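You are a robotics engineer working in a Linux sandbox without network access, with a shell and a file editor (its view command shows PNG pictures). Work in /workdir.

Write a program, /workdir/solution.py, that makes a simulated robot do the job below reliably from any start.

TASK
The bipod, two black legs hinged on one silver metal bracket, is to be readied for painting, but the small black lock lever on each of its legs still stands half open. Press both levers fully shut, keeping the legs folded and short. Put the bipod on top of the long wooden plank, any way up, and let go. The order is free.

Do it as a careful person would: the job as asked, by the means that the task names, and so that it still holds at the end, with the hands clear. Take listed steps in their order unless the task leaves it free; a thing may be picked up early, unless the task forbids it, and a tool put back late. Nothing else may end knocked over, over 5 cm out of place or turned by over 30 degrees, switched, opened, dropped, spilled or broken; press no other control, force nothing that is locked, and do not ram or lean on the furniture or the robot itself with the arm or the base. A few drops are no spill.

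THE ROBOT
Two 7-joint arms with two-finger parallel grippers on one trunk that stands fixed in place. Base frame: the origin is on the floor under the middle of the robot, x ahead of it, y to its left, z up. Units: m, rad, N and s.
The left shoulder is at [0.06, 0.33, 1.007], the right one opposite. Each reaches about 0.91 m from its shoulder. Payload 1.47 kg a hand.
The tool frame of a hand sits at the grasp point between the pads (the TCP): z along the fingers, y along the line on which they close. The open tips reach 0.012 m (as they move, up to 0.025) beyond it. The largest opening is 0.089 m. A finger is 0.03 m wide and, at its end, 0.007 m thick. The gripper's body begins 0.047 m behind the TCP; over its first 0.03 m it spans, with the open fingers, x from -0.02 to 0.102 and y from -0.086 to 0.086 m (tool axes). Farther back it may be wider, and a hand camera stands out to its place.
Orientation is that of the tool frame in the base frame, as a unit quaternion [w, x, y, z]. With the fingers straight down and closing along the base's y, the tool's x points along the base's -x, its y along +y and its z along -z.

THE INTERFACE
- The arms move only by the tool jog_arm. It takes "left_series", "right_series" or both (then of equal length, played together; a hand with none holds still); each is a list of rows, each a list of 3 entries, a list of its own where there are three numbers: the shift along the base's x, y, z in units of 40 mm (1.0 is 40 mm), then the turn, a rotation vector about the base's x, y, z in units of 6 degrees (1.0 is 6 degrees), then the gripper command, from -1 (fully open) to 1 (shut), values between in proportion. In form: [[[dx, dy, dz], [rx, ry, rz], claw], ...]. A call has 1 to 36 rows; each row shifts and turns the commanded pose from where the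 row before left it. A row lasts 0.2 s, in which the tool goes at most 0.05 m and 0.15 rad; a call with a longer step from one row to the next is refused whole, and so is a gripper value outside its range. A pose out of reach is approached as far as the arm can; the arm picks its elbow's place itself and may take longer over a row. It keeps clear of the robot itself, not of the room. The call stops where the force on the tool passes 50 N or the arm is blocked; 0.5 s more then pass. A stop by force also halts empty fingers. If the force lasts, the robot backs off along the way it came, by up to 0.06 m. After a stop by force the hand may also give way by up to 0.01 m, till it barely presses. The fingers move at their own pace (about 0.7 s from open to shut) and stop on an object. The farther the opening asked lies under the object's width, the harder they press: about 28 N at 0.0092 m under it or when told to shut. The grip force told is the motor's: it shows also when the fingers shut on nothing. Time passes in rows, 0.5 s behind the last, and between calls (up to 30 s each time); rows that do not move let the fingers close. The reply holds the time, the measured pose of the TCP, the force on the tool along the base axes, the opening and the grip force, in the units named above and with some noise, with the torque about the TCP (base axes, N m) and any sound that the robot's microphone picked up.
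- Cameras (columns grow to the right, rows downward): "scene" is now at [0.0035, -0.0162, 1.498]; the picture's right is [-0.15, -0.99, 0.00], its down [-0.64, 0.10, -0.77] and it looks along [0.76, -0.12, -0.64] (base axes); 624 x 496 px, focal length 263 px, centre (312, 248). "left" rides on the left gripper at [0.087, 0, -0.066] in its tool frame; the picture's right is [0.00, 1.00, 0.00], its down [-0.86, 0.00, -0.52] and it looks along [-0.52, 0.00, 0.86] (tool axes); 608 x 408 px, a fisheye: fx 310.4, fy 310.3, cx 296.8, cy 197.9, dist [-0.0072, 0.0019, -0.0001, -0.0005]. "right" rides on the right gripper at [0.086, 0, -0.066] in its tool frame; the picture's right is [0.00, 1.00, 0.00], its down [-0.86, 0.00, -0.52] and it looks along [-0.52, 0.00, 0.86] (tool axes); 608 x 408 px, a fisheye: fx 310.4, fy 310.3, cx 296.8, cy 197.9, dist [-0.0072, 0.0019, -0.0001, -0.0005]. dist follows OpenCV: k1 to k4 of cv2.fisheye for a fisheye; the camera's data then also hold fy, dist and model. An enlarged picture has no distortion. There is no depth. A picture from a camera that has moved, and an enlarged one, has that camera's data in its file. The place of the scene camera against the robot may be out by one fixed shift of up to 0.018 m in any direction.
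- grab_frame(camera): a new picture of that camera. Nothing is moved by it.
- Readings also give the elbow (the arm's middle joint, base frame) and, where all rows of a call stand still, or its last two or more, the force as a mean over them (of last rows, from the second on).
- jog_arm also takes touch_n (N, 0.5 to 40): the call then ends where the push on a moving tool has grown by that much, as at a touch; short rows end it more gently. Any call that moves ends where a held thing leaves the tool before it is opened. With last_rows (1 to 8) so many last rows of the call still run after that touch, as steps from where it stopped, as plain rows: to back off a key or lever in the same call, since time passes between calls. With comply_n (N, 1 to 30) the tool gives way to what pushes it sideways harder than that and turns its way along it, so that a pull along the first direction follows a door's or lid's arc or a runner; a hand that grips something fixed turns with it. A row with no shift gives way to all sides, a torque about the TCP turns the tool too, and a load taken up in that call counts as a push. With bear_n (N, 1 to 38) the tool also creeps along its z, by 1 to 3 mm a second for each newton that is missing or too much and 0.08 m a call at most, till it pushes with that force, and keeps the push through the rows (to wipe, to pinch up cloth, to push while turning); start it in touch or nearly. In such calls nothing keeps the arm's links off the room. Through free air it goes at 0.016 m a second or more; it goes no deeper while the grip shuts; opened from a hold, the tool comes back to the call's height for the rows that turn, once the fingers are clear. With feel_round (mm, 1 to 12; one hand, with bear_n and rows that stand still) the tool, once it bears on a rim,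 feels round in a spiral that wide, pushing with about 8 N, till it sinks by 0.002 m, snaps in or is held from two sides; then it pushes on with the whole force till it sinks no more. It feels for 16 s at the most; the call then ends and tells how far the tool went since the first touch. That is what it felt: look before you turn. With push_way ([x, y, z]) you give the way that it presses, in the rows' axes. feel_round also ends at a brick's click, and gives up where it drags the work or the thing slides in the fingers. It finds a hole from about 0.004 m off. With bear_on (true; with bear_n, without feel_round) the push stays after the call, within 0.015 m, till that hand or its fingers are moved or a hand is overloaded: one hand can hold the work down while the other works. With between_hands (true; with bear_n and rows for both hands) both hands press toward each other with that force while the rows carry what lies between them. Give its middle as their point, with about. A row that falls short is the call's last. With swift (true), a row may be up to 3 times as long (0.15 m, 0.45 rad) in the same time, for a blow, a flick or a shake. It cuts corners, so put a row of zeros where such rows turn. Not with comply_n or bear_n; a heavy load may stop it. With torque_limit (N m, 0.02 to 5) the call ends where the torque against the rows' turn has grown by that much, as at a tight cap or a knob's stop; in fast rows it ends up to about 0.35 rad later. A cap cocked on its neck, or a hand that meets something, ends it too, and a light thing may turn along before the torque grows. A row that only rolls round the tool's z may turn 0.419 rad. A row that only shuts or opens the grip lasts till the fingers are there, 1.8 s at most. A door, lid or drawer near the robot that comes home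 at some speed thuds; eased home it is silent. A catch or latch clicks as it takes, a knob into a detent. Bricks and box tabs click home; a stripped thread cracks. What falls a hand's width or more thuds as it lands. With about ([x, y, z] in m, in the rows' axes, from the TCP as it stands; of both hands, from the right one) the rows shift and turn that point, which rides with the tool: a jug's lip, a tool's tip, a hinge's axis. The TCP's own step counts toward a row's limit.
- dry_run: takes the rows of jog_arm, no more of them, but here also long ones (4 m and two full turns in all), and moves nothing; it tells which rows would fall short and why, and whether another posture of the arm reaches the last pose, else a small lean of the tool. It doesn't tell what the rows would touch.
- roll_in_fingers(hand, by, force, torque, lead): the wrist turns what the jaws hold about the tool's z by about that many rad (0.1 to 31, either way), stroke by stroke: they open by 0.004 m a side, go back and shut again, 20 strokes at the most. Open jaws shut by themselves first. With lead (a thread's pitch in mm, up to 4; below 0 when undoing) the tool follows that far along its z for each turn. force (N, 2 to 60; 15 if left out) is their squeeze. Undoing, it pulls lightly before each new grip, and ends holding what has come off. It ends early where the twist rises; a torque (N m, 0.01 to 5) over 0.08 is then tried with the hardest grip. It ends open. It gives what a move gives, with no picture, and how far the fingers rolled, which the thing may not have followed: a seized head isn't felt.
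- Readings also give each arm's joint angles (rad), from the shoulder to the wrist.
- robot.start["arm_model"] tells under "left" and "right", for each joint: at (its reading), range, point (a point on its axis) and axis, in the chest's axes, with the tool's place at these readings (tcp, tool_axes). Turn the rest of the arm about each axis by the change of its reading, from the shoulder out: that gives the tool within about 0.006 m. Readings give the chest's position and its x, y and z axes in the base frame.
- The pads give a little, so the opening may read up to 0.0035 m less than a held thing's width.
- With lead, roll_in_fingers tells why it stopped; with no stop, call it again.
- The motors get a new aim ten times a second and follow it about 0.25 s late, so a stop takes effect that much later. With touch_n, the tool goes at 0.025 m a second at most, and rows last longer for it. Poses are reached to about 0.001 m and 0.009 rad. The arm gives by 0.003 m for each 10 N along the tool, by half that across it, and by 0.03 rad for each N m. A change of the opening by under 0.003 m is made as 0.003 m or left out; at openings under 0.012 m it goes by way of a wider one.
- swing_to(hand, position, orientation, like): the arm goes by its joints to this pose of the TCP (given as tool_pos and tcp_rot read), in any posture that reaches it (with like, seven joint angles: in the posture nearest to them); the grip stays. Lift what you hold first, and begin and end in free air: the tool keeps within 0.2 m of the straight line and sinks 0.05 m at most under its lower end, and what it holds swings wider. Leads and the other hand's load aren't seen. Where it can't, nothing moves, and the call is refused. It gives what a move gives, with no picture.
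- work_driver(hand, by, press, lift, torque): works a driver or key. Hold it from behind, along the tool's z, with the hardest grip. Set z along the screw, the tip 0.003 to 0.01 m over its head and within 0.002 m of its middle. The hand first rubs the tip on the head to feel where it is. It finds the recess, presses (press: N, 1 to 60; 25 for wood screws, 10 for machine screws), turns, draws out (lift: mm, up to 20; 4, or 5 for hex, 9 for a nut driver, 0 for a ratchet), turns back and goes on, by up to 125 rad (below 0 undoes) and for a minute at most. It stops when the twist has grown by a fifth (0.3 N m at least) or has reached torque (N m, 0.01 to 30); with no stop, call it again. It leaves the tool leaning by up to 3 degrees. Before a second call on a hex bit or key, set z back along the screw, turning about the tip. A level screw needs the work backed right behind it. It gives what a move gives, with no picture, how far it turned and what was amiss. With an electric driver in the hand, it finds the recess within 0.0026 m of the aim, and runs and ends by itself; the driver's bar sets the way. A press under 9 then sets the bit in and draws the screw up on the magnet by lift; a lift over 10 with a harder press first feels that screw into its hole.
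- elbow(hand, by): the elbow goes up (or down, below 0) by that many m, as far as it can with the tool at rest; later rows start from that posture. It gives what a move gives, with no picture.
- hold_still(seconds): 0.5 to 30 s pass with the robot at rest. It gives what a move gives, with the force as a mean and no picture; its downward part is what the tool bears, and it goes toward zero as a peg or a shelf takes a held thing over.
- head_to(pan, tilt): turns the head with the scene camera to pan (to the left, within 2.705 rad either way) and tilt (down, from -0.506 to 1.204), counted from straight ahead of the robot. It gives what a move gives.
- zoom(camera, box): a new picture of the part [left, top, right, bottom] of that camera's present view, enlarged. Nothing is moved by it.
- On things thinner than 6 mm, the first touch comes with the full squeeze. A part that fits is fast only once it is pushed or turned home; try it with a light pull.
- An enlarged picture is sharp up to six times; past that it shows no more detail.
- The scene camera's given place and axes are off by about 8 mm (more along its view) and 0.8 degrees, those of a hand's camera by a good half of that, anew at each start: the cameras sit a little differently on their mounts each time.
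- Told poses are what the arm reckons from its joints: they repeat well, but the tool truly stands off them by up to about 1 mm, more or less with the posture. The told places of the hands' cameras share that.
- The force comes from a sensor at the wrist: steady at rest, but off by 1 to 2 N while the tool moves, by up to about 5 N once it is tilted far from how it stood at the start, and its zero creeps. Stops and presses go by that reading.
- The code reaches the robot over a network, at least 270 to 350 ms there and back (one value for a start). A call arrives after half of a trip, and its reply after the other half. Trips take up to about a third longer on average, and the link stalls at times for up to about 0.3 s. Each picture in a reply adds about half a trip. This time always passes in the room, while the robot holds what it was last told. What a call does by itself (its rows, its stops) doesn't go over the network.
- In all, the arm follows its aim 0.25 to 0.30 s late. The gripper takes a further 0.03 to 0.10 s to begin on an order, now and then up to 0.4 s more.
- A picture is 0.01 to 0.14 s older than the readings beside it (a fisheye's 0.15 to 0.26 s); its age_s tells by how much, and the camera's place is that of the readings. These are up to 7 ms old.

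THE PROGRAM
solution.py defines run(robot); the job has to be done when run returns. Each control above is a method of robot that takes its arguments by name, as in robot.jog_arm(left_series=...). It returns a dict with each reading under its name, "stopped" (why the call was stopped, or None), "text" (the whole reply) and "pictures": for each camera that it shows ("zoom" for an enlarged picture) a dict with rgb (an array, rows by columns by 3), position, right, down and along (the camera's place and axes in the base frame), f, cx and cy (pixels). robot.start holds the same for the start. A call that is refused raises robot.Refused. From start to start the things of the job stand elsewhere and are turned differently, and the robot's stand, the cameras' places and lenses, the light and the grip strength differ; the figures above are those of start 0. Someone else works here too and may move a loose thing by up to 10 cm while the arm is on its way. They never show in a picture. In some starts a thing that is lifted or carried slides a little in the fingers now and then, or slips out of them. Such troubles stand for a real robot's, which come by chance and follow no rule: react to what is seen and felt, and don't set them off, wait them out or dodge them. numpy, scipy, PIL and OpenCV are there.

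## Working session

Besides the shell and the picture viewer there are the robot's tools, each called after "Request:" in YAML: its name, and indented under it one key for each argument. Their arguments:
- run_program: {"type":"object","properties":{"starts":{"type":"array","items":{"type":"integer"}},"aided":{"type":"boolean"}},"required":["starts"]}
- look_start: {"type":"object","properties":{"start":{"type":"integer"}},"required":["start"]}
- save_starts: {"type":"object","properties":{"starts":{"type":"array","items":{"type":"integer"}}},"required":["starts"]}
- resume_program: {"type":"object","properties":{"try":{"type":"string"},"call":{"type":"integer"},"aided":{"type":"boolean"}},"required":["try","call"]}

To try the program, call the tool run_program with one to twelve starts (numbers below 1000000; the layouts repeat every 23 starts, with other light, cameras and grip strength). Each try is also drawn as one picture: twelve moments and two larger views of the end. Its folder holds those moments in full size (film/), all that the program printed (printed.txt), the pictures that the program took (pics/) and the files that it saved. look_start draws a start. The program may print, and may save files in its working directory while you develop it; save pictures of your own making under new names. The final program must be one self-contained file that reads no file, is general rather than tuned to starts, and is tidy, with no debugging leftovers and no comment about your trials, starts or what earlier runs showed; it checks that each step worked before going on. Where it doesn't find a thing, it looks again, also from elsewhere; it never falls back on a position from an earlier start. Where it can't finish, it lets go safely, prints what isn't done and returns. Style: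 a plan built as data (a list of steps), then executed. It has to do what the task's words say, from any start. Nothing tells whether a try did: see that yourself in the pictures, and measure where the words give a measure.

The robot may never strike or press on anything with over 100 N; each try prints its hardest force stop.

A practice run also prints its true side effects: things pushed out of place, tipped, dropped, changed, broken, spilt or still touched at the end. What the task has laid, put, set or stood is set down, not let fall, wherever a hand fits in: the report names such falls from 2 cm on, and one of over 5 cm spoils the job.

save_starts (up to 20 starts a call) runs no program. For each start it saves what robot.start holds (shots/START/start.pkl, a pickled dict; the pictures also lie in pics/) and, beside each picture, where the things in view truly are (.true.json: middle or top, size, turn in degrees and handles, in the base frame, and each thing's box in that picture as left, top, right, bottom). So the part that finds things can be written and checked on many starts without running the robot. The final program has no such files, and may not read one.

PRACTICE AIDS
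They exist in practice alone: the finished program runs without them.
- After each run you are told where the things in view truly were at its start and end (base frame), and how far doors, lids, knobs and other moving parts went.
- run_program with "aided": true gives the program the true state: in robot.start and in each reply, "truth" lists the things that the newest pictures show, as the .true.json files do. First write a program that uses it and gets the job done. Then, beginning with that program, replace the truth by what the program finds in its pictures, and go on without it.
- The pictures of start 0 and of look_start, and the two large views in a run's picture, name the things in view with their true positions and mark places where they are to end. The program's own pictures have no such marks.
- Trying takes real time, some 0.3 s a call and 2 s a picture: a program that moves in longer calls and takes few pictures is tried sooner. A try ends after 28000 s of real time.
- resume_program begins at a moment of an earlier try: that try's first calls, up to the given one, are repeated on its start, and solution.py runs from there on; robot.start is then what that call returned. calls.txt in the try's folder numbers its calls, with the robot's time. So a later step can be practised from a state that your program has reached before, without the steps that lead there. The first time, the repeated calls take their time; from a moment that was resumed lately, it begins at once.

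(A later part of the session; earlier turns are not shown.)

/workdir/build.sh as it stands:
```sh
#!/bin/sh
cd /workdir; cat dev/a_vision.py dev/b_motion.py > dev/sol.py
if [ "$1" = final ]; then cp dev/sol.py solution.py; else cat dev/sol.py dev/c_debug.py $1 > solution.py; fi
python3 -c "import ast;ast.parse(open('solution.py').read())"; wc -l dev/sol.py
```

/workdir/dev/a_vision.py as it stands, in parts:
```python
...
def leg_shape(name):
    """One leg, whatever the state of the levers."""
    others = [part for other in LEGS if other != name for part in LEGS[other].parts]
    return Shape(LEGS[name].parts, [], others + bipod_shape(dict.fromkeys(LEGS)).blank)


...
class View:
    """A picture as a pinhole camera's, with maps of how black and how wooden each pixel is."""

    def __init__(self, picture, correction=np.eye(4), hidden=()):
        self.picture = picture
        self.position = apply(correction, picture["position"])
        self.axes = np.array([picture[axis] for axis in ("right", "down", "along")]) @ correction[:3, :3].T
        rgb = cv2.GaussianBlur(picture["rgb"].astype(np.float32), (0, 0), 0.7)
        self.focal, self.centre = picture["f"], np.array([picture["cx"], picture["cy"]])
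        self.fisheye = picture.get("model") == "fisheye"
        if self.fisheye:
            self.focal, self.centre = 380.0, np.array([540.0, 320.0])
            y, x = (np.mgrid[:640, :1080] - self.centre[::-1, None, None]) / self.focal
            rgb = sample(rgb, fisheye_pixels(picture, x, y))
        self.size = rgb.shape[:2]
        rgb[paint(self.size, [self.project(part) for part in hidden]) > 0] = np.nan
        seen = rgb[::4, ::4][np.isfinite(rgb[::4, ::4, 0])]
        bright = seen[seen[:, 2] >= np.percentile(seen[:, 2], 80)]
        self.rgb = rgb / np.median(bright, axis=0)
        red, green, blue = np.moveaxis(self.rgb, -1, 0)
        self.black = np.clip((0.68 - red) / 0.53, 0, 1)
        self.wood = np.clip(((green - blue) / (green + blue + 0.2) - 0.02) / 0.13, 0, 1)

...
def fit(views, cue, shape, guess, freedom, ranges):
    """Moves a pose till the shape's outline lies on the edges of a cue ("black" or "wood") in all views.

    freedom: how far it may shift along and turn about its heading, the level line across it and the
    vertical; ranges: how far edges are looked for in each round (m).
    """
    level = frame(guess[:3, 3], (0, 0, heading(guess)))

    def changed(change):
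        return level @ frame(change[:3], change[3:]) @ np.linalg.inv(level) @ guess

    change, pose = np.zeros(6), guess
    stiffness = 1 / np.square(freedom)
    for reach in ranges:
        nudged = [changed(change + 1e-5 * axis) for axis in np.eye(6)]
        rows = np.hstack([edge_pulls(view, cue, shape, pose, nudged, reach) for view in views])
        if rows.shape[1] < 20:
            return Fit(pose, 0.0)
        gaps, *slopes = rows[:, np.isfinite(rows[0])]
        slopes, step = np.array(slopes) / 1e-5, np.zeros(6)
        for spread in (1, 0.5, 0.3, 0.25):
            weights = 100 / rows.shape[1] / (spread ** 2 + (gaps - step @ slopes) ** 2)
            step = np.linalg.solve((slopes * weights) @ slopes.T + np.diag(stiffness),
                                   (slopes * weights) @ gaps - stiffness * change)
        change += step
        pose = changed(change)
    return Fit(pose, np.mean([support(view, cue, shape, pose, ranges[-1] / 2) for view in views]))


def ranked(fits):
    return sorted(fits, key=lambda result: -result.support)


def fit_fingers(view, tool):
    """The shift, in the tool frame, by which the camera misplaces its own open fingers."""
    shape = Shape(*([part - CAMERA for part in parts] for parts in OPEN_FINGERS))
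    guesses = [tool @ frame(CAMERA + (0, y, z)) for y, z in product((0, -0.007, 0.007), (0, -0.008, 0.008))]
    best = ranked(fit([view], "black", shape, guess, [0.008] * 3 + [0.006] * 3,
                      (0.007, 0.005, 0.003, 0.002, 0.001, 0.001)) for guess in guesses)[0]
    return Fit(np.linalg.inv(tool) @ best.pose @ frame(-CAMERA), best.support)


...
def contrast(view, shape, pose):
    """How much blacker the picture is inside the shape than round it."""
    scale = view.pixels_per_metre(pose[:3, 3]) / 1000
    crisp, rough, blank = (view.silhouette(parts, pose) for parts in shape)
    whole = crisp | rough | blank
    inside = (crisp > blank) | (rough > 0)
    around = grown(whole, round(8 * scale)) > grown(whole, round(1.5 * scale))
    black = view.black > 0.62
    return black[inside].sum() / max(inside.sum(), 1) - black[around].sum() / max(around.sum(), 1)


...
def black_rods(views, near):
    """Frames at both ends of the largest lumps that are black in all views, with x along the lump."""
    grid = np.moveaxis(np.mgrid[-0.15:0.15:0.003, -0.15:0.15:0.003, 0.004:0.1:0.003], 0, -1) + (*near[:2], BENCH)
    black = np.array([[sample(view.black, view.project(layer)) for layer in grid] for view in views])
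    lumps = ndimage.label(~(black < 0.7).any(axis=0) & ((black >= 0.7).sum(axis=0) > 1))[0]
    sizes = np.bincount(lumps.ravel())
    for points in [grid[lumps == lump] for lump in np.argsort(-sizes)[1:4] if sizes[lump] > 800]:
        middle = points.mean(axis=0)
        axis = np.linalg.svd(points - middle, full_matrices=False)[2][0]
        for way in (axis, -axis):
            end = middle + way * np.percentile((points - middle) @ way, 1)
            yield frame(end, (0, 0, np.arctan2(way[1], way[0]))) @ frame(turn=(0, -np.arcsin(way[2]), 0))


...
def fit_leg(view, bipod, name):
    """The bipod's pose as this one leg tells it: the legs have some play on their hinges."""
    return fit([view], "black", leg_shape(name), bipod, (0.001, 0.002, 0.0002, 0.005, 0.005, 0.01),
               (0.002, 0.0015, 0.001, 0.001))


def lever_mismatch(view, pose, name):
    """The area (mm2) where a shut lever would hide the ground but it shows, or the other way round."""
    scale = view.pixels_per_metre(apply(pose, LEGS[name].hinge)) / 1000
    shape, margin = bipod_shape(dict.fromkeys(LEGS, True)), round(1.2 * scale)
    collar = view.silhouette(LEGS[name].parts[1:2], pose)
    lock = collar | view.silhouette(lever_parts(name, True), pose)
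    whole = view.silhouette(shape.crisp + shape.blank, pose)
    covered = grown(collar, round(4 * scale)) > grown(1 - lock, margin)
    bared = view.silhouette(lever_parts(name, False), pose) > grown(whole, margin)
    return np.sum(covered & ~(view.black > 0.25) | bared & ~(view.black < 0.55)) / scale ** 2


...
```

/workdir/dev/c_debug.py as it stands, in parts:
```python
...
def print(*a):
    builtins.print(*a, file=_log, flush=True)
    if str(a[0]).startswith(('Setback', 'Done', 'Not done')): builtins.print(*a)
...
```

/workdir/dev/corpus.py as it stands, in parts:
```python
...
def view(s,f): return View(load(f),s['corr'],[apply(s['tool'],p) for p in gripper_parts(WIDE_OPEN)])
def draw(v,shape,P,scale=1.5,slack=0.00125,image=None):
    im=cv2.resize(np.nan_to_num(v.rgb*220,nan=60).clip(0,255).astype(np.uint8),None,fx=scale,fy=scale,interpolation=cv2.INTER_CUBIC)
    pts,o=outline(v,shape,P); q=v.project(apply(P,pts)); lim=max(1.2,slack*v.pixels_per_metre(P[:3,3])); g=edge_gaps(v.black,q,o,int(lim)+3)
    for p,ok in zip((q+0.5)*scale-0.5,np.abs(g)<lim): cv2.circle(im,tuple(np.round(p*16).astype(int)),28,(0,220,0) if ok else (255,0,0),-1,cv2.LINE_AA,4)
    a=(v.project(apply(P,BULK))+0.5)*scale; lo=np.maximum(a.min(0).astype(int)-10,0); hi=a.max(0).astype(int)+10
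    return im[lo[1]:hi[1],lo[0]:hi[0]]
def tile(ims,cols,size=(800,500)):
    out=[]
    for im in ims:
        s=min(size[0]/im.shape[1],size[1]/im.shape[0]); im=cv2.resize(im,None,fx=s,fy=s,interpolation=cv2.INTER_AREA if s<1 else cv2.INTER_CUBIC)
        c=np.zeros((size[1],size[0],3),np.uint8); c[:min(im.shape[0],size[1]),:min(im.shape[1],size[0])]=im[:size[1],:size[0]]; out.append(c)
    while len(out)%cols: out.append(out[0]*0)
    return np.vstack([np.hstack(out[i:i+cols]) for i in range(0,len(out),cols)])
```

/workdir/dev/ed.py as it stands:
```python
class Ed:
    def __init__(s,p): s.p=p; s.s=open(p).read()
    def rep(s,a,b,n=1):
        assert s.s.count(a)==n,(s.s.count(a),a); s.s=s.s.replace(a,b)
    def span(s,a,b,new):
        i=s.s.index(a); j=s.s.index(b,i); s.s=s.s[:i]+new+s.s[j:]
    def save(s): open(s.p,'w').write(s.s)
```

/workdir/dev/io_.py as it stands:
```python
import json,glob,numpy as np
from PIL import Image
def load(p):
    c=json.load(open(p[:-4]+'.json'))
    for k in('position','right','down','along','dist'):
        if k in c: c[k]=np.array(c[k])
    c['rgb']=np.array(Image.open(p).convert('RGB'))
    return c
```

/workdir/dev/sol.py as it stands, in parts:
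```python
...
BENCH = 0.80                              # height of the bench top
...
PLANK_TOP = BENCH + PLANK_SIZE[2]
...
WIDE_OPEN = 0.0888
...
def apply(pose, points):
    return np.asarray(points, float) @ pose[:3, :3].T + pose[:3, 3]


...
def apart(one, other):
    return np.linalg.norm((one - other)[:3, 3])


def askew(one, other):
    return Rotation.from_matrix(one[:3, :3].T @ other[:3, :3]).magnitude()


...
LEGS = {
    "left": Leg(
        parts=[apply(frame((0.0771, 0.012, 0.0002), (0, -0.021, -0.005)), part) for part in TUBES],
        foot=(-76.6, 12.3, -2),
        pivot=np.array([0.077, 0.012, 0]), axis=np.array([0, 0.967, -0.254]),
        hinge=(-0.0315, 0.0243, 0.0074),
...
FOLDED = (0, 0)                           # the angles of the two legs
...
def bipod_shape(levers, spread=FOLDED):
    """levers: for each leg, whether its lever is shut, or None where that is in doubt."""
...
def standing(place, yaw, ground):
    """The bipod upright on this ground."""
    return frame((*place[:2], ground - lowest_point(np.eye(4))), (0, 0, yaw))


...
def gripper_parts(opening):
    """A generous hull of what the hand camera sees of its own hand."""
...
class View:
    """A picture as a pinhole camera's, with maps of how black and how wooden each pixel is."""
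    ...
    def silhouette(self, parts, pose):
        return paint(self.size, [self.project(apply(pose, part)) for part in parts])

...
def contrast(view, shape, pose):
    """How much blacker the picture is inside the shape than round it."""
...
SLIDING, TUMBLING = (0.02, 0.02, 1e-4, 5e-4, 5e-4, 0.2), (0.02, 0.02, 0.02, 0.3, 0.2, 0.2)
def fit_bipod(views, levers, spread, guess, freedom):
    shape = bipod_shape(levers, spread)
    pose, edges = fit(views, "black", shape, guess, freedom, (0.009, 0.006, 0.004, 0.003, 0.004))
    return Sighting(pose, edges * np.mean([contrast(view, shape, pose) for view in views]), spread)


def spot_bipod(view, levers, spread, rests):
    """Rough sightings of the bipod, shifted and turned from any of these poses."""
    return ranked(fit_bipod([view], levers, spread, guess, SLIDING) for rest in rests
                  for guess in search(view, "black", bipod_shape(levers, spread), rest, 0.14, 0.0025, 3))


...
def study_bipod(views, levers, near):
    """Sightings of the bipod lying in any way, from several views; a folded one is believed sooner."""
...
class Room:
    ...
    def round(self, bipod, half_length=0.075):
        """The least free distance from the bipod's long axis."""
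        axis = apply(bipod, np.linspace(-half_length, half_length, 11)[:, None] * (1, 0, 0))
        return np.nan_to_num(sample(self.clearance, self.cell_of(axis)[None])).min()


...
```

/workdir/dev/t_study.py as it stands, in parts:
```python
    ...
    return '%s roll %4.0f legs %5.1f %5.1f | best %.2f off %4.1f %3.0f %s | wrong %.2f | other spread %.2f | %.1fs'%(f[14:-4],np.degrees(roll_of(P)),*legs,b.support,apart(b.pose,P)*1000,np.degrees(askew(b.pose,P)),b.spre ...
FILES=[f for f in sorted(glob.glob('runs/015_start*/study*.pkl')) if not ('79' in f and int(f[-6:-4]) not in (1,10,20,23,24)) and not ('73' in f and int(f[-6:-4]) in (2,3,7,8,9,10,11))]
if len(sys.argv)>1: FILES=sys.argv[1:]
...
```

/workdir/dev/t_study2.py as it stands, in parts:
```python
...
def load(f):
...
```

View /tmp/ov.png

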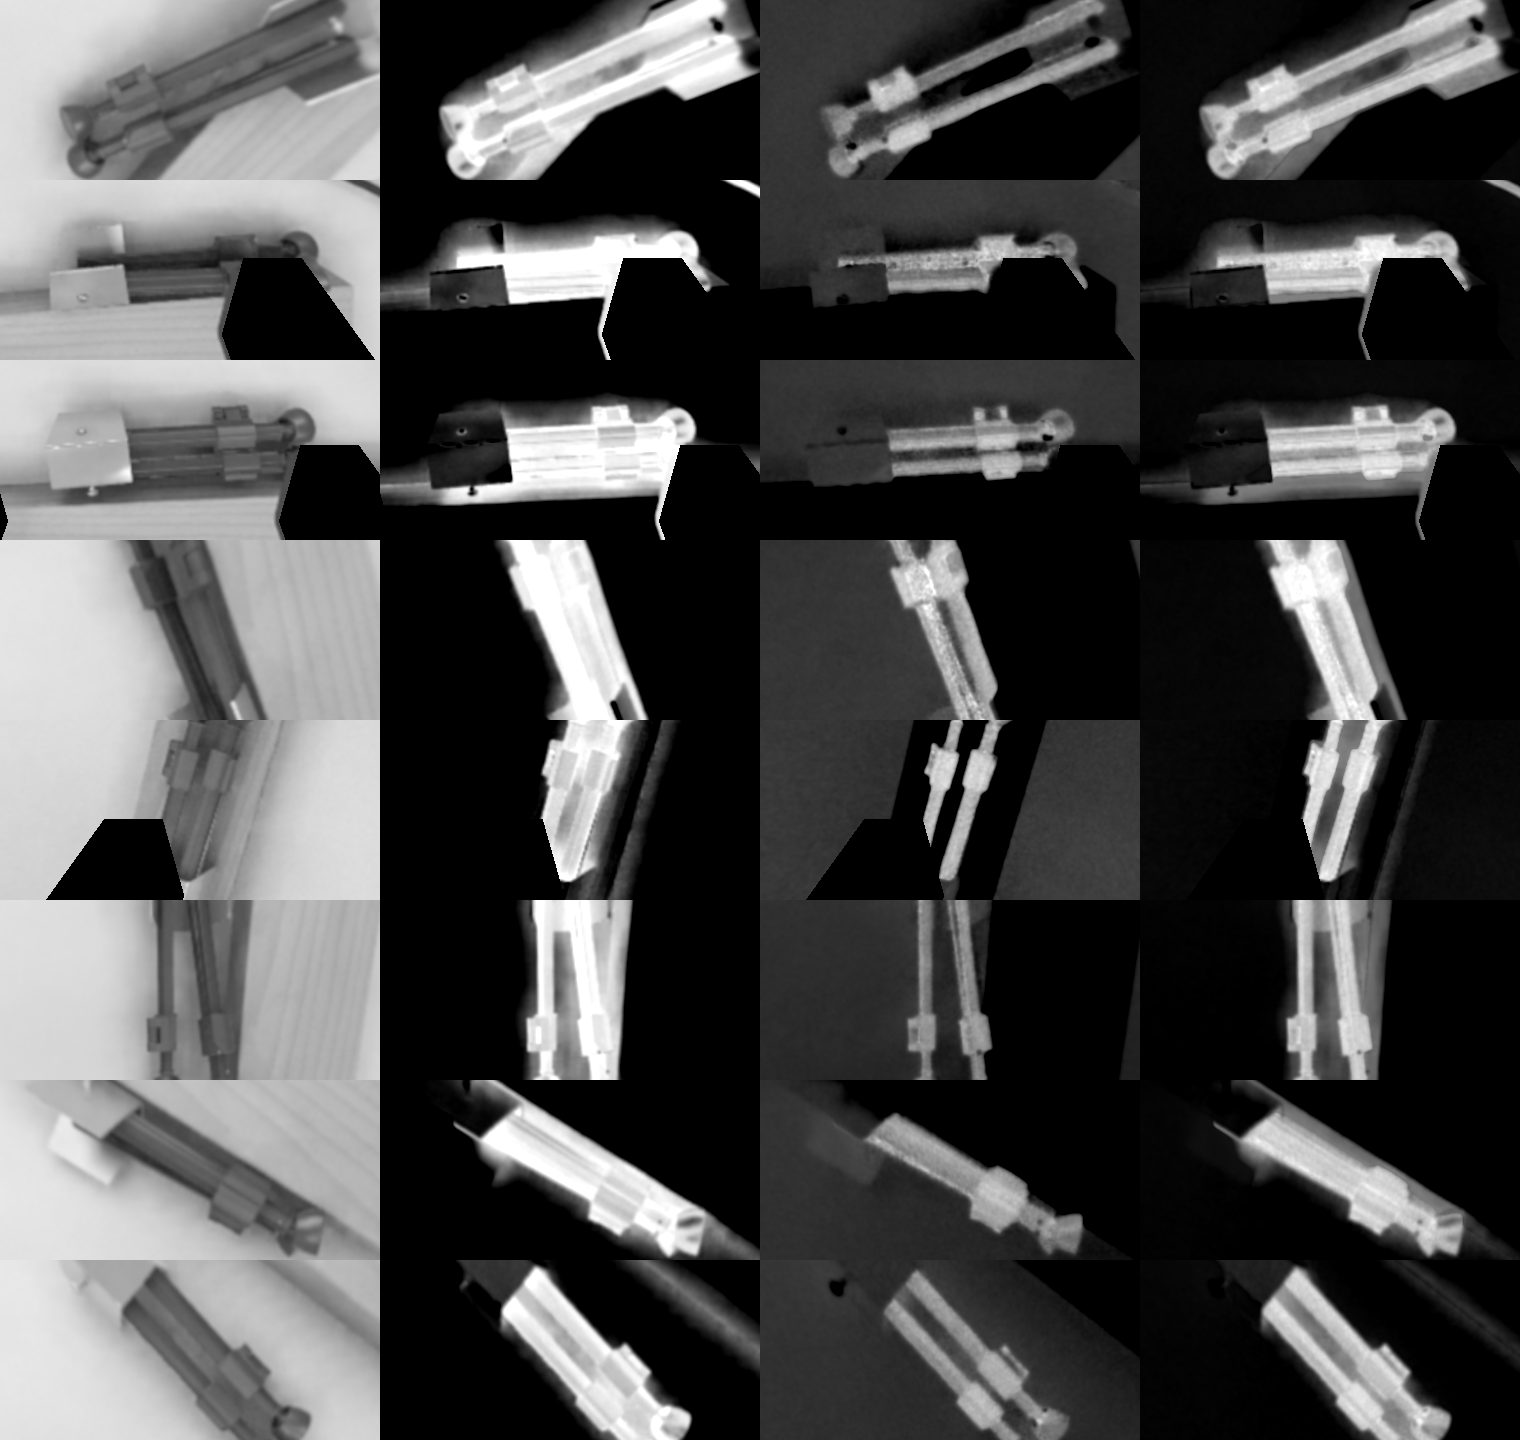

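```bash
cd /workdir/dev && cat corpus.py t_near.py evalset.py mkset.py t_lev2.py; ls *.pkl /tmp/*.pkl 2>/dev/null; ls ../runs | tr '\n' ' '; ls ../runs/013_start23 ../runs/013_start23/pics | head -80
```

```text
"""Rebuilds the hand-camera views of earlier runs."""
import sys,re,pickle,os; sys.path.insert(0,'/workdir/dev'); sys.path.insert(0,'/workdir')
from io_ import *
from a_vision import *
def campose(c):
    P=np.eye(4); P[:3,:3]=np.array([c['right'],c['down'],c['along']]).T; P[:3,3]=c['position']; return P
MOUNT=frame(CAMERA); MOUNT[:3,:3]=np.array([[0,1,0],[-np.cos(CAMERA_TILT),0,-np.sin(CAMERA_TILT)],[-np.sin(CAMERA_TILT),0,np.cos(CAMERA_TILT)]]).T
def sightings(run):
    cache=f'/workdir/cache/{run}.pkl'
    if os.path.exists(cache): return pickle.load(open(cache,'rb'))
    fs=sorted(glob.glob(f'/workdir/runs/{run}/pics/*.png')); err={}; out=[]
    zs=[f for f in fs if 'zoom' in f][:2]
    for side,z in zip(('left','right'),zs):
        tool=campose(load(f'/workdir/runs/{run}/pics/000_{side}.png'))@np.linalg.inv(MOUNT)
        err[side]=fit_fingers(View(load(z)),tool).pose
    for i,f in enumerate(fs):
        side=f[:-4].split('_')[-1]
        if side in err and '000_' not in f and i+1<len(fs) and 'zoom' in fs[i+1]:
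            tool=campose(load(f))@np.linalg.inv(MOUNT); k=i+1; z=[]
            while k<len(fs) and 'zoom' in fs[k]: z.append(fs[k]); k+=1
            out.append(dict(run=run,wide=f,zooms=z,tool=tool,corr=tool@np.linalg.inv(tool@err[side]),tag=run[4:].replace('start','')+':'+f.split('/')[-1][:3]))
    os.makedirs('/workdir/cache',exist_ok=True); pickle.dump(out,open(cache,'wb')); return out
def view(s,f): return View(load(f),s['corr'],[apply(s['tool'],p) for p in gripper_parts(WIDE_OPEN)])
def draw(v,shape,P,scale=1.5,slack=0.00125,image=None):
    im=cv2.resize(np.nan_to_num(v.rgb*220,nan=60).clip(0,255).astype(np.uint8),None,fx=scale,fy=scale,interpolation=cv2.INTER_CUBIC)
    pts,o=outline(v,shape,P); q=v.project(apply(P,pts)); lim=max(1.2,slack*v.pixels_per_metre(P[:3,3])); g=edge_gaps(v.black,q,o,int(lim)+3)
    for p,ok in zip((q+0.5)*scale-0.5,np.abs(g)<lim): cv2.circle(im,tuple(np.round(p*16).astype(int)),28,(0,220,0) if ok else (255,0,0),-1,cv2.LINE_AA,4)
    a=(v.project(apply(P,BULK))+0.5)*scale; lo=np.maximum(a.min(0).astype(int)-10,0); hi=a.max(0).astype(int)+10
    return im[lo[1]:hi[1],lo[0]:hi[0]]
def tile(ims,cols,size=(800,500)):
    out=[]
    for im in ims:
        s=min(size[0]/im.shape[1],size[1]/im.shape[0]); im=cv2.resize(im,None,fx=s,fy=s,interpolation=cv2.INTER_AREA if s<1 else cv2.INTER_CUBIC)
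        c=np.zeros((size[1],size[0],3),np.uint8); c[:min(im.shape[0],size[1]),:min(im.shape[1],size[0])]=im[:size[1],:size[0]]; out.append(c)
    while len(out)%cols: out.append(out[0]*0)
    return np.vstack([np.hstack(out[i:i+cols]) for i in range(0,len(out),cols)])
import sys; sys.path.insert(0,'/workdir/dev'); sys.path.insert(0,'/workdir')
from lib import *
s=pickle.load(open('shots/0/start.pkl','rb')); K=Kin(s,'left'); print(K.rng.tolist()); print(s['arm_model']['left']['point'])
for z in (0.83,0.92,1.12):
  print('z',z)
  for lean in (0,20,31,40,50,60):
    q=np.array([0,0.3,0,2.2,0,1.5,0]); out=[]
    for D in np.arange(0.70,0.2,-0.05):
        q,e=K.ik(np.array([0.06+D,0.33,z]),tool(0,np.radians(lean)),q)
        out.append('%.2f:%5.2f/%5.2f%s'%(D,q[3],q[5],'!' if e>1e-3 else ' '))
    print('%2d'%lean,*out)
from corpus import *
from sol import *
from multiprocessing import Pool
cv2.setNumThreads(1)
def views(s): return [View(s[k],s['corr'],[apply(s['tool'],p) for p in gripper_parts(WIDE_OPEN)]) for k in ('wide','zoom')]
def one(f):
    s=pickle.load(open(f,'rb')); w,z=views(s); sh=bipod_shape(s['levers']); P=s['pose']; out=[]
    for i,g in enumerate(spot_bipod(w,sh,P[:3,3]+(0.02,0.02,0),ALL_LIES)):
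        if 'plank' in s and g.lie.ground!=BENCH and not over_plank(g.pose[:3,3],s['plank'],0.01): continue
        r=fit_bipod(z,sh,g.pose,g.lie)
        out.append((g.lie in UPRIGHT,i,g.support,r.support,apart(r.pose,P)*1000,np.degrees(askew(r.pose,P)),r.pose,apart(g.pose,P)*1000))
    return f.split('set_')[1][:-4],P,out
if __name__=='__main__':
    with Pool() as p: R=p.map(one,sorted(glob.glob('/workdir/cache/set_*.pkl')))
    pickle.dump(R,open('/workdir/cache/eval.pkl','wb'))
from corpus import *
from multiprocessing import Pool
cv2.setNumThreads(1)
def one(s):
    out=f"/workdir/cache/set_{s['tag'].replace(':','_')}.pkl"
    if os.path.exists(out): return
    w=view(s,s['wide']); z=view(s,s['zooms'][0]); near=z.position+z.axes[2]*(0.83-z.position[2])/z.axes[2][2]
    r=spot_bipod(w,bipod_shape(dict.fromkeys(LEGS)),near,UPRIGHT)
    lv=[dict(left=a,right=b) for a,b in((False,False),(True,False),(True,True))]
    f,l=max(((fit_bipod(z,bipod_shape(l),g.pose,True),l) for g in r[:3] for l in lv),key=lambda t:t[0].support+contrast(z,bipod_shape(t[1]),t[0].pose))
    pickle.dump(dict(wide=load(s['wide']),zoom=load(s['zooms'][0]),tool=s['tool'],corr=s['corr'],pose=f.pose,levers=l),open(out,'wb'))
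if __name__=='__main__':
    runs=[r for r in sorted(os.listdir('/workdir/runs')) if r[:3] in sys.argv[1:]]
    with Pool() as p:
        S=sum(p.map(sightings,runs),[]); p.map(one,S)
    print(len(S))
import sys; sys.path.insert(0,'/workdir/dev'); sys.path.insert(0,'/workdir')
from a_vision import *; from io_ import *
B=lying([0.734,0.314,0.8],np.radians(42))@frame((-0.073,0,0.015))
he=np.load('dev/he11.npy'); ims=[]
def mask(view,pose,name):
    scale = view.pixels_per_metre(apply(pose, LEGS[name].hinge)) / 1000
    lock = view.silhouette([LEGS[name].parts[1], *lever_parts(name, True)], pose)
    covered = grown(1 - lock, round(1.2 * scale)) == 0
    return covered,covered & ~(view.black > 0.25)
for p,shut in (('005_start11/pics/044',1),('005_start11/pics/049',1),('005_start11/pics/026',0),('003_start11/pics/029',0),('003_start11/pics/016',0),('003_start11/pics/013',0)):
    c=load(f'runs/{p}_zoom.png'); v=View(c); A=v.axes.T; v.position=v.position+A@he[:3]; v.axes=(A@Rotation.from_rotvec(he[3:6]).as_matrix()).T
    f=fit_bipod(v,bipod_shape(LEGS if shut else ()),B,True); g=fit_leg(v,f.pose,'left'); cov,bad=mask(v,g.pose,'left')
    im=c['rgb'].copy(); im2=im.copy(); im2[cov]=im2[cov]//2+[0,60,0]; im2[bad]=(255,0,0)
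    q=v.project(apply(g.pose,(-0.033,0.018,0.01))); s=v.pixels_per_metre(B[:3,3])*0.024
    M=np.array([[150/s,0,150-q[0]*150/s],[0,150/s,150-q[1]*150/s]])
    ims.append(np.vstack([cv2.warpAffine(i,M,(300,300),flags=cv2.INTER_NEAREST) for i in(im,im2)]))
Image.fromarray(np.hstack(ims)).save('pics/a.png')
002_start0 003_start11 004_start11 005_start11 006_start0 007_start1 007_start3 007_start4 007_start6 008_start10 008_start2 008_start5 008_start7 008_start8 008_start9 009_start29 009_start4 010_start29 010_start4 011_start28 012_start11 012_start7 012_start9 013_start23 013_start24 013_start25 013_start26 013_start27 013_start29 013_start31 013_start33 013_start51 014_start28 014_start32 014_start46 014_start48 014_start50 014_start57 015_start69 015_start73 015_start79 015_start80 016_start46 016_start50 016_start56 016_start57 ../runs/013_start23:
calls.txt
debug.txt
film
film.png
pics
printed.txt
solution.py

../runs/013_start23/pics:
000_left.json
000_left.png
000_right.json
000_right.png
000_scene.json
000_scene.png
002_zoom.json
002_zoom.png
006_zoom.json
006_zoom.png
010_scene.json
010_scene.png
011_zoom.json
011_zoom.png
014_right.json
014_right.png
015_scene.json
015_scene.png
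016_zoom.json
016_zoom.png
018_scene.json
018_scene.png
019_zoom.json
019_zoom.png
021_left.json
021_left.png
023_zoom.json
023_zoom.png
025_left.json
025_left.png
026_zoom.json
026_zoom.png
027_zoom.json
027_zoom.png
037_left.json
037_left.png
038_zoom.json
038_zoom.png
039_zoom.json
039_zoom.png
042_left.json
042_left.png
043_zoom.json
043_zoom.png
044_zoom.json
044_zoom.png
053_left.json
053_left.png
054_zoom.json
054_zoom.png
055_zoom.json
055_zoom.png
057_left.json
057_left.png
059_zoom.json
059_zoom.png
067_scene.json
067_scene.png
068_zoom.json
068_zoom.png
077_right.json
077_right.png
078_scene.json
078_scene.png
079_zoom.json
079_zoom.png
081_right.json
081_right.png
082_zoom.json
082_zoom.png
```

```bash
cd /workdir/dev && ls ../cache | grep -c set_; ls ../cache | grep set_ | sed 's/set_//; s/_.*//' | sort | uniq -c | tr '\n' ' '; ls ../shots | tr '\n' ' '
cat > mkset2.py <<'E'
from corpus import *
from multiprocessing import Pool
cv2.setNumThreads(1)
def one(s):
    out=f"/workdir/cache/up_{s['run'][:3]}_{s['tag'].replace(':','_')}.pkl"
    if os.path.exists(out): return
    w=view(s,s['wide']); z=view(s,s['zooms'][0]); near=z.position+z.axes[2]*(0.83-z.position[2])/z.axes[2][2]
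    r=spot_bipod(w,dict.fromkeys(LEGS),FOLDED,[standing(near,0,g) for g in (BENCH,PLANK_TOP)])
    lv=[dict(left=a,right=b) for a,b in((False,False),(True,False),(True,True))]
    f,l=max(((fit_bipod([z],l,FOLDED,g.pose,SLIDING),l) for g in r[:2] for l in lv),key=lambda t:t[0].support)
    pickle.dump(dict(wide=load(s['wide']),zoom=load(s['zooms'][0]),tool=s['tool'],corr=s['corr'],pose=f.pose,levers=l,score=f.support),open(out,'wb'))
if __name__=='__main__':
    runs=[r for r in sorted(os.listdir('/workdir/runs')) if r[:3] in sys.argv[1:]]
    with Pool() as p:
        S=sum(p.map(sightings,runs),[]); p.map(one,S)
    print(len(S))
E
cd /workdir; time python3 dev/mkset2.py 007 008 012 013
```

```text
122
      7 0       9 1       7 10       7 2       9 3       7 4       7 5       9 6       9 7       9 8      15 9       2 T09s29       2 T09s4      23 T10s4 0 1 10 11 2 3 4 5 6 7 8 9 188
real	0m49.115s
user	1m32.134s
sys	0m2.968s
```

```bash
cd /workdir && cat > dev/t_tint.py <<'E'
from corpus import *
import collections
S=collections.defaultdict(list)
for f in sorted(glob.glob('/workdir/cache/up_*.pkl')):
    s=pickle.load(open(f,'rb'))
    if s['score']<0.6: print('low',f,s['score']); continue
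    row=[]
    for k in ('wide','zoom'):
        v=View(s[k],s['corr'],[apply(s['tool'],p) for p in gripper_parts(WIDE_OPEN)])
        r,g,b=np.moveaxis(v.rgb,-1,0); t=(b-r)/(b+r+0.05)
        m=cv2.erode(v.silhouette([p for l in LEGS.values() for p in l.parts[:2]],s['pose']),np.ones((3,3)))>0
        row+=[*np.nanpercentile(t[m],[10,50,90]),np.nanmedian(r[m]),np.nanmedian(t[g>0.8])]
    side='L' if s['tool'][1,3]>0.05 else 'R'
    S[f.split('up_')[1].rsplit('_',1)[0]+side].append(row)
for k,v in S.items(): print(k,len(v),np.round(np.median(v,0),2))
E
python3 dev/t_tint.py
```

```text
007_1L 8 [0.06 0.12 0.16 0.19 0.   0.05 0.12 0.16 0.24 0.  ]
007_1R 1 [-0.11  0.1   0.14  0.21 -0.   -0.13  0.11  0.15  0.26 -0.  ]
007_3L 8 [0.03 0.08 0.12 0.18 0.   0.03 0.08 0.12 0.18 0.  ]
007_3R 1 [-0.13  0.09  0.13  0.18  0.   -0.16  0.09  0.13  0.22 -0.  ]
007_4L 6 [ 0.03  0.08  0.13  0.21  0.    0.02  0.08  0.13  0.21 -0.  ]
007_4R 1 [-0.09  0.1   0.14  0.2  -0.   -0.14  0.1   0.15  0.25 -0.  ]
007_6L 8 [ 0.03  0.08  0.12  0.17 -0.    0.02  0.08  0.12  0.19 -0.  ]
007_6R 1 [-0.13  0.07  0.12  0.21 -0.   -0.17  0.08  0.13  0.25 -0.  ]
008_10L 6 [ 0.04  0.1   0.13  0.17 -0.    0.03  0.1   0.14  0.19  0.  ]
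008_10R 1 [-0.1   0.08  0.14  0.2  -0.   -0.13  0.09  0.15  0.22 -0.  ]
008_2L 7 [ 0.03  0.08  0.11  0.16 -0.    0.02  0.08  0.11  0.19 -0.  ]
008_5R 7 [ 0.04  0.1   0.14  0.19  0.    0.04  0.1   0.14  0.2  -0.  ]
008_7L 8 [0.05 0.1  0.14 0.18 0.01 0.04 0.1  0.14 0.18 0.  ]
008_7R 1 [-0.15  0.09  0.14  0.19  0.   -0.19  0.1   0.14  0.23 -0.  ]
008_8R 8 [ 0.03  0.08  0.12  0.17 -0.    0.03  0.09  0.13  0.18 -0.  ]
008_8L 1 [ 0.03  0.08  0.12  0.17 -0.    0.03  0.08  0.11  0.18 -0.  ]
008_9L 10 [ 0.02  0.08  0.11  0.18 -0.01  0.02  0.08  0.11  0.19 -0.01]
008_9R 5 [ 0.02  0.08  0.11  0.18 -0.01  0.02  0.08  0.12  0.2  -0.  ]
012_11L 9 [ 0.05  0.1   0.14  0.17 -0.    0.05  0.1   0.14  0.18  0.  ]
012_7L 8 [0.05 0.11 0.14 0.18 0.01 0.04 0.11 0.14 0.18 0.  ]
012_7R 1 [-0.14  0.09  0.15  0.19  0.   -0.18  0.1   0.14  0.24 -0.  ]
012_9L 4 [ 0.02  0.08  0.1   0.18 -0.01  0.02  0.08  0.11  0.2  -0.01]
012_9R 3 [ 0.02  0.08  0.12  0.17 -0.01  0.03  0.09  0.12  0.2  -0.  ]
013_23L 6 [ 0.05  0.1   0.13  0.17 -0.    0.04  0.1   0.13  0.19 -0.  ]
013_23R 1 [-0.04  0.09  0.13  0.22 -0.   -0.06  0.09  0.13  0.23 -0.  ]
013_24L 8 [ 0.03  0.09  0.13  0.19 -0.    0.03  0.09  0.13  0.2  -0.  ]
013_24R 1 [-0.11  0.08  0.13  0.21 -0.   -0.13  0.09  0.14  0.27 -0.  ]
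013_25L 7 [ 0.04  0.09  0.13  0.18 -0.    0.04  0.1   0.13  0.19 -0.  ]
013_26L 8 [ 0.02  0.08  0.11  0.18 -0.    0.02  0.08  0.12  0.18 -0.  ]
013_26R 1 [-0.16  0.07  0.11  0.18 -0.   -0.18  0.08  0.12  0.24 -0.  ]
013_27L 6 [0.04 0.11 0.14 0.18 0.   0.03 0.11 0.14 0.2  0.  ]
013_27R 1 [-0.1   0.1   0.14  0.2   0.   -0.13  0.11  0.14  0.26 -0.  ]
013_29L 10 [0.04 0.09 0.13 0.18 0.   0.03 0.09 0.14 0.19 0.  ]
013_29R 1 [-0.11  0.09  0.14  0.19 -0.   -0.12  0.09  0.13  0.24 -0.  ]
013_31R 7 [ 0.03  0.08  0.12  0.18 -0.01  0.03  0.09  0.12  0.19 -0.  ]
013_33L 10 [ 0.03  0.08  0.12  0.18 -0.    0.03  0.1   0.13  0.2  -0.  ]
013_33R 1 [-0.09  0.09  0.13  0.18 -0.   -0.1   0.11  0.14  0.21 -0.  ]
013_51R 7 [ 0.03  0.09  0.13  0.17 -0.    0.03  0.09  0.13  0.19 -0.  ]
```

```bash
cd /workdir && cp dev/a_vision.py dev/a_vision_v2.py && cp dev/b_motion.py dev/b_motion_v2.py && python3 - <<'E'
import sys; sys.path.insert(0,'dev')
from ed import Ed
e=Ed('dev/a_vision.py')
e.rep('''    """A picture as a pinhole camera's, with maps of how black and how wooden each pixel is."""''',
'''    """A picture as a pinhole camera's, with cues: how dark, how like the legs and how wooden each pixel is.

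    The black of the legs is bluish, which tells them from their shadows.
    """''')
e.rep('''        self.black = np.clip((0.68 - red) / 0.53, 0, 1)
''','''        self.dark = np.clip((0.68 - red) / 0.53, 0, 1)
        self.black = self.dark * np.clip(0.6 + 4 * (blue - red) / (blue + red + 0.05), 0.3, 1)
''')
e.rep('''fit([view], "black", shape, guess, [0.008]''','''fit([view], "dark", shape, guess, [0.008]''')
e.rep('''fit([view], "black", leg_shape(name)''','''fit([view], "dark", leg_shape(name)''')
e.rep('''~(view.black > 0.25) | bared & ~(view.black < 0.55)''','''~(view.dark > 0.25) | bared & ~(view.dark < 0.55)''')
e.rep('''a cue ("black" or "wood") in all views''','''a cue in all views''')
e.rep('view.black > 0.62','view.black > 0.55')
e.rep('~(black < 0.7).any(axis=0) & ((black >= 0.7)','~(black < 0.55).any(axis=0) & ((black >= 0.55)')
e.save()
E
./build.sh; time python3 dev/t_study2.py | grep -v "no truth"
```

```text
1182 dev/sol.py
start46/study01 roll  -10 legs  -2.2  -3.0 | best 0.66 off  2.1   3 (0, 0) | wrong 0.48 | from truth 0.66  2.1   3 | 5.4s
start46/study02 roll   -4 legs  -2.9  -2.2 | best 0.72 off  1.8   8 (0, 0) | wrong 0.54 | from truth 0.72  1.8   7 | 5.4s
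start46/study03 roll   -4 legs  -3.0  -2.4 | best 0.45 off  2.1  16 (0, 0) | wrong 0.29 | from truth 0.40  3.7   5 | 7.9s
start46/study04 roll   74 legs  -3.0  -2.9 | best 0.81 off  3.1   9 (0, 0) | wrong 0.56 | from truth 0.81  3.2   9 | 5.5s
start46/study05 roll -179 legs  -2.0  -3.0 | best 0.76 off  1.7   2 (0, 0) | wrong 0.51 | from truth 0.74  1.5   1 | 5.4s
start46/study06 roll -180 legs  -2.6  -3.0 | best 0.49 off  6.0 145 (0, 0) | wrong 0.49 | from truth 0.62  4.0   1 | 7.9s
start46/study07 roll -180 legs  -2.6  -3.0 | best 0.76 off  2.4   1 (0, 0) | wrong 0.49 | from truth 0.75  2.2   1 | 5.6s
start46/study08 roll -180 legs  -2.6  -3.0 | best 0.73 off  1.6   1 (0, 0) | wrong 0.46 | from truth 0.73  1.5   1 | 5.2s
start46/study09 roll -180 legs  -2.6  -3.0 | best 0.12 off 530.8  87 (0, 0) | wrong 0.12 | from truth 0.00  0.0   0 | 5.3s
start46/study10 roll -180 legs  -2.6  -3.0 | best 0.77 off  2.2   3 (0, 0) | wrong 0.60 | from truth 0.76  2.3   4 | 4.8s
runs/016_start46/study16.pkl none
start46/study17 roll -180 legs  -2.6  -3.0 | best 0.68 off  1.4   5 (0, 0) | wrong 0.49 | from truth 0.63  2.0   4 | 5.1s
start46/study18 roll -180 legs  -2.6  -3.0 | best 0.74 off  1.6   1 (0, 0) | wrong 0.51 | from truth 0.73  1.6   1 | 4.8s
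start46/study19 roll -179 legs  -2.6  -3.0 | best 0.63 off  2.8   4 (0, 0) | wrong 0.47 | from truth 0.63  2.8   4 | 5.5s
start50/study01 roll   41 legs  -3.0  -3.0 | best 0.86 off  5.5  16 (0, 0) | wrong 0.68 | from truth 0.81  2.4   9 | 5.6s
start50/study02 roll   94 legs  -3.0  -3.0 | best 0.86 off  1.9   1 (0, 0) | wrong 0.49 | from truth 0.85  1.9   1 | 5.0s
start50/study03 roll    5 legs  -2.8  -0.1 | best 0.79 off  1.9  12 (0, 0) | wrong 0.51 | from truth 0.78  2.0  14 | 5.7s
start50/study04 roll    5 legs  -2.8   0.1 | best 0.44 off 10.5   8 (0, 0) | wrong 0.39 | from truth 0.56  1.8   4 | 7.9s
start50/study05 roll   -4 legs  -3.0  -2.3 | best 0.78 off  2.4   0 (0, 0) | wrong 0.52 | from truth 0.78  2.4   0 | 5.6s
start50/study06 roll   -4 legs  -3.0  -2.3 | best 0.71 off  3.5   4 (0, 0) | wrong 0.54 | from truth 0.70  2.5   1 | 5.6s
start50/study07 roll   57 legs  -3.0  -2.9 | best 0.91 off  2.6  11 (0, 0) | wrong 0.59 | from truth 0.90  2.6  11 | 6.1s
start50/study08 roll   93 legs  -3.0  -3.0 | best 0.87 off  0.8   2 (0, 0) | wrong 0.50 | from truth 0.87  0.7   2 | 5.2s
start50/study09 roll -179 legs  -2.1  -3.0 | best 0.81 off  1.8   1 (0, 0) | wrong 0.58 | from truth 0.80  1.7   1 | 5.6s
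start50/study10 roll  179 legs  -3.0  -3.0 | best 0.57 off  2.4   2 (0, 0) | wrong 0.56 | from truth 0.56  2.4   2 | 5.8s
start56/study01 roll  -25 legs  -2.7   9.5 | best 0.36 off 17.9 108 (0, 0) | wrong 0.36 | from truth 0.34  5.9  18 | 13.8s
start56/study03 roll  -25 legs  -2.7   9.5 | best 0.46 off 19.6 107 (0, 0) | wrong 0.46 | from truth 0.40  6.4  17 | 9.8s
start56/study04 roll  -25 legs  -2.7   9.5 | best 0.46 off 17.9 163 (0.13, -0.05) | wrong 0.46 | from truth 0.38  8.0  14 | 9.2s
start56/study05 roll  -68 legs  -3.0  -3.0 | best 0.83 off  2.1   4 (0, 0) | wrong 0.59 | from truth 0.82  2.3   3 | 7.2s
start56/study06 roll  -67 legs  -3.0  -3.0 | best 0.82 off  2.1   3 (0, 0) | wrong 0.54 | from truth 0.82  2.2   3 | 5.9s
start56/study07 roll  -66 legs  -3.0  -2.9 | best 0.52 off  4.2   5 (0, 0) | wrong 0.45 | from truth 0.50  4.2   5 | 6.4s
start56/study08 roll  -67 legs  -2.8  -2.7 | best 0.80 off  2.6   4 (0, 0) | wrong 0.60 | from truth 0.79  2.6   4 | 5.9s
start56/study09 roll  -67 legs  -2.8  -2.7 | best 0.79 off  2.4   3 (0, 0) | wrong 0.63 | from truth 0.77  2.5   3 | 5.6s
start56/study10 roll  -67 legs  -2.8  -2.7 | best 0.78 off  1.5   4 (0, 0) | wrong 0.52 | from truth 0.74  2.0   4 | 5.6s
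start56/study11 roll  -67 legs  -2.8  -2.7 | best 0.74 off  1.5   4 (0, 0) | wrong 0.53 | from truth 0.72  2.0   4 | 5.7s
start56/study12 roll  -67 legs  -2.8  -2.7 | best 0.76 off  1.7   4 (0, 0) | wrong 0.52 | from truth 0.75  2.1   4 | 5.5s
start57/study01 roll  -72 legs  -3.0  -0.8 | best 0.74 off  2.2   3 (0, 0) | wrong 0.58 | from truth 0.73  2.5   4 | 5.7s
start57/study02 roll  -72 legs  -3.0  -0.8 | best 0.74 off  2.6   2 (0, 0) | wrong 0.59 | from truth 0.74  2.7   2 | 5.4s
start57/study03 roll  -69 legs  -3.0  -2.0 | best 0.79 off  1.4   3 (0, 0) | wrong 0.50 | from truth 0.78  1.2   3 | 5.4s
start57/study04 roll  -69 legs  -3.0  -2.2 | best 0.79 off  1.8   3 (0, 0) | wrong 0.51 | from truth 0.78  1.8   3 | 5.5s
start57/study05 roll  -68 legs  -2.9  -2.4 | best 0.76 off  4.2   8 (0, 0) | wrong 0.55 | from truth 0.76  4.3   8 | 5.9s
start57/study06 roll -180 legs  -2.5  -3.0 | best 0.70 off  2.3   2 (0, 0) | wrong 0.51 | from truth 0.70  2.4   1 | 5.6s
start57/study07 roll -180 legs  -2.5  -3.0 | best 0.70 off  3.6   3 (0, 0) | wrong 0.60 | from truth 0.71  3.7   2 | 5.6s
start57/study08 roll  179 legs  -2.9  -3.0 | best 0.52 off  6.0   6 (0, 0) | wrong 0.46 | from truth 0.55  6.2   4 | 7.9s
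real	2m16.094s
user	4m22.905s
sys	0m1.386s
```

```bash
cd /workdir && cat > dev/t_var.py <<'E'
import os,sys
sys.path.insert(0,'/workdir/dev')
import sol, t_study, t_study2
from t_study2 import *
VAR=sys.argv[1]
def recue(v):
    r,g,b=np.moveaxis(v.rgb,-1,0); d=v.dark; t=(b-r)/(b+r+0.05); clip=np.clip
    v.black=eval(VAR)
def one(f):
    if '015_' in f:
        d,vs=t_study.load(f); d['levers']=dict.fromkeys(LEGS,True); d['near']=d['pose'][:3,3]
    else: d,vs=t_study2.load(f)
    P=d['pose']
    if P is None or np.linalg.norm(P[:2,3]-d['near'][:2])>0.15: return None
    for v in vs: recue(v)
    F=study_bipod(vs,d['levers'],d['near'])
    if not F: return (f,0,99,180,0)
    b=F[0]; wrong=[x.support for x in F if askew(x.pose,P)>0.7 or apart(x.pose,P)>0.02]
    return (f,b.support,apart(b.pose,P)*1000,np.degrees(askew(b.pose,P)),max(wrong+[0]))
if __name__=='__main__':
    F=[f for f in sorted(glob.glob('runs/015_start*/study*.pkl')) if not ('79' in f and int(f[-6:-4]) not in (1,10,20,23,24)) and not ('73' in f and int(f[-6:-4]) in (2,3,7,8,9,10,11))]
    F+=[f for f in t_study2.FILES if not ('56' in f and int(f[-6:-4])>9)]
    with Pool() as p: R=[r for r in p.map(one,F,1) if r]
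    A=np.array([r[1:] for r in R]); ok=(A[:,1]<15)&(A[:,2]<30)
    print(VAR,'n',len(R),'ok',ok.sum(),'score pct',np.percentile(A[ok,0],[0,10,50]).round(2),'margin pct',np.percentile((A[:,0]-A[:,3])[ok],[0,10,50]).round(2),'mm',np.percentile(A[ok,1],[50,90]).round(1),'deg',np.percentile(A[ok,2],[50,90]).round(1))
    print('   bad',[(r[0][5:-4].replace('start','').replace('study',''),round(float(r[1]),2),round(r[2]),round(r[3])) for r,o in zip(R,ok) if not o])
E
(python3 dev/t_var.py 'd*0.87'; python3 dev/t_var.py 'd*clip(0.65+3*t,0.55,1)') 2>&1
```

```text
d*0.87 n 66 ok 53 score pct [0.3  0.51 0.69] margin pct [0.   0.06 0.21] mm [2.3 5.6] deg [ 3.4 14.4]
   bad [('015_79/10', 0.45, 21, 44), ('015_79/20', 0.36, 35, 173), ('015_79/23', 0.38, 32, 173), ('016_46/07', 0.32, 29, 60), ('016_46/10', 0.32, 39, 177), ('016_46/17', 0.29, 33, 151), ('016_46/18', 0.32, 50, 112), ('016_50/01', 0.41, 7, 173), ('016_56/01', 0.32, 20, 105), ('016_56/03', 0.43, 18, 108), ('016_56/04', 0.44, 17, 108), ('016_57/01', 0.49, 9, 64), ('016_57/02', 0.55, 9, 64)]
d*clip(0.65+3*t,0.55,1) n 66 ok 63 score pct [0.46 0.59 0.76] margin pct [0.04 0.13 0.24] mm [2.6 6.2] deg [ 3.  17.9]
   bad [('016_46/06', 0.46, 9, 143), ('016_56/04', 0.45, 19, 107), ('016_57/01', 0.52, 13, 37)]
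```

```bash
cd /workdir && (python3 dev/t_var.py 'd*clip(0.68+4*t,0.6,1)'; python3 dev/t_var.py 'd*clip(0.7+3*t,0.45,1)') 2>&1
```

```text
d*clip(0.68+4*t,0.6,1) n 66 ok 64 score pct [0.53 0.6  0.76] margin pct [0.01 0.13 0.25] mm [2.4 6.3] deg [ 3.3 19.5]
   bad [('016_57/01', 0.54, 12, 37), ('016_57/02', 0.55, 16, 40)]
d*clip(0.7+3*t,0.45,1) n 66 ok 65 score pct [0.48 0.64 0.76] margin pct [0.05 0.13 0.25] mm [2.6 5.6] deg [ 2.7 18.6]
   bad [('016_46/06', 0.46, 6, 142)]
```

```bash
cd /workdir && python3 - <<'E'
import sys; sys.path.insert(0,'dev')
from ed import Ed
e=Ed('dev/a_vision.py')
e.rep('np.clip(0.6 + 4 * (blue - red) / (blue + red + 0.05), 0.3, 1)','np.clip(0.7 + 3.5 * (blue - red) / (blue + red + 0.05), 0.55, 1)')
e.save()
E
./build.sh
cat > dev/t_up.py <<'E'
from corpus import *
import a_vision_v2 as old
from multiprocessing import Pool
cv2.setNumThreads(1)
def glance(m,s,near):
    w,z=[m.View(s[k],s['corr'],[apply(s['tool'],p) for p in gripper_parts(WIDE_OPEN)]) for k in ('wide','zoom')]
    rough=m.spot_bipod(w,s['levers'],FOLDED,[standing(near,0,g) for g in (BENCH,PLANK_TOP)])
    return ranked(m.fit_bipod([z],s['levers'],FOLDED,g.pose,SLIDING) for g in rough)
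def one(f):
    import a_vision as new
    s=pickle.load(open(f,'rb')); near=s['pose'][:3,3]+(0.02,-0.02,0)
    a,b=glance(old,s,near),glance(new,s,near)
    other=lambda F: max([0]+[x.support for x in F if apart(x.pose,s['pose'])>0.02 or askew(x.pose,s['pose'])>0.3])
    return f,a[0].support,b[0].support,apart(a[0].pose,b[0].pose)*1000,np.degrees(askew(a[0].pose,b[0].pose)),other(a),other(b),s['pose'][2,3]
if __name__=='__main__':
    with Pool() as p: R=p.map(one,sorted(glob.glob('/workdir/cache/up_*.pkl')))
    A=np.array([r[1:] for r in R])
    for m in (A[:,-1]<0.83,A[:,-1]>0.83):
        print(m.sum()); print(np.percentile(A[m],[0,5,50,95,100],axis=0).round(2))
    for r in sorted(R,key=lambda r:r[2])[:8]: print(r[0][-22:],np.round(r[1:],2))
E
time python3 dev/t_up.py
```

```text
1182 dev/sol.py
166
[[0.61 0.58 0.01 0.   0.21 0.27 0.81]
 [0.71 0.7  0.03 0.01 0.28 0.29 0.81]
 [0.82 0.83 0.11 0.08 0.35 0.35 0.82]
 [0.92 0.92 0.3  0.58 0.44 0.43 0.82]
 [0.94 0.96 0.46 1.1  0.52 0.46 0.82]]
22
[[6.100e-01 4.300e-01 1.800e-01 2.000e-02 3.500e-01 2.300e-01 8.500e-01]
 [6.100e-01 4.600e-01 2.200e-01 4.000e-02 3.500e-01 2.600e-01 8.500e-01]
 [7.900e-01 6.100e-01 4.100e-01 3.200e-01 4.600e-01 3.700e-01 8.500e-01]
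 [8.400e-01 6.900e-01 6.200e-01 1.320e+00 5.400e-01 4.800e-01 8.500e-01]
 [8.600e-01 6.900e-01 3.983e+01 1.660e+00 6.100e-01 5.200e-01 8.500e-01]]
ache/up_013_25_078.pkl [0.8  0.43 0.46 1.66 0.35 0.28 0.85]
ache/up_013_31_084.pkl [0.61 0.46 0.26 1.25 0.37 0.3  0.85]
ache/up_013_26_098.pkl [ 0.63  0.48 39.83  0.93  0.55  0.48  0.85]
cache/up_008_2_078.pkl [0.78 0.5  0.31 1.32 0.36 0.36 0.85]
cache/up_012_7_105.pkl [0.77 0.5  0.42 0.38 0.41 0.23 0.85]
cache/up_008_7_104.pkl [0.76 0.51 0.29 0.44 0.51 0.29 0.85]
cache/up_008_8_104.pkl [0.61 0.51 0.35 0.92 0.39 0.35 0.85]
cache/up_008_9_145.pkl [0.81 0.55 0.18 0.05 0.36 0.26 0.85]
real	1m48.930s
user	3m17.162s
sys	0m4.556s
```

```bash
cd /workdir && cat > dev/t_up2.py <<'E'
from corpus import *
from PIL import Image
ims=[]
for f in ['013_25_078','013_31_084','013_26_098','012_7_105']:
    s=pickle.load(open(f'/workdir/cache/up_{f}.pkl','rb'))
    v=View(s['zoom'],s['corr'],[apply(s['tool'],p) for p in gripper_parts(WIDE_OPEN)])
    sh=bipod_shape(s['levers']); pose,e=fit([v],'black',sh,s['pose'],SLIDING,(0.004,0.003,0.004))
    print(f,round(e,2),round(contrast(v,sh,pose),2))
    a=draw(v,sh,pose,1.0); v.rgb=np.repeat(v.black[...,None],3,2); b=draw(v,sh,pose,1.0); ims+=[a,b]
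Image.fromarray(tile(ims,4,(400,450))).save('/tmp/ov.png')
E
python3 dev/t_up2.py
```

```text
013_25_078 0.61 0.71
013_31_084 0.72 0.66
013_26_098 0.62 0.66
012_7_105 0.75 0.67
```

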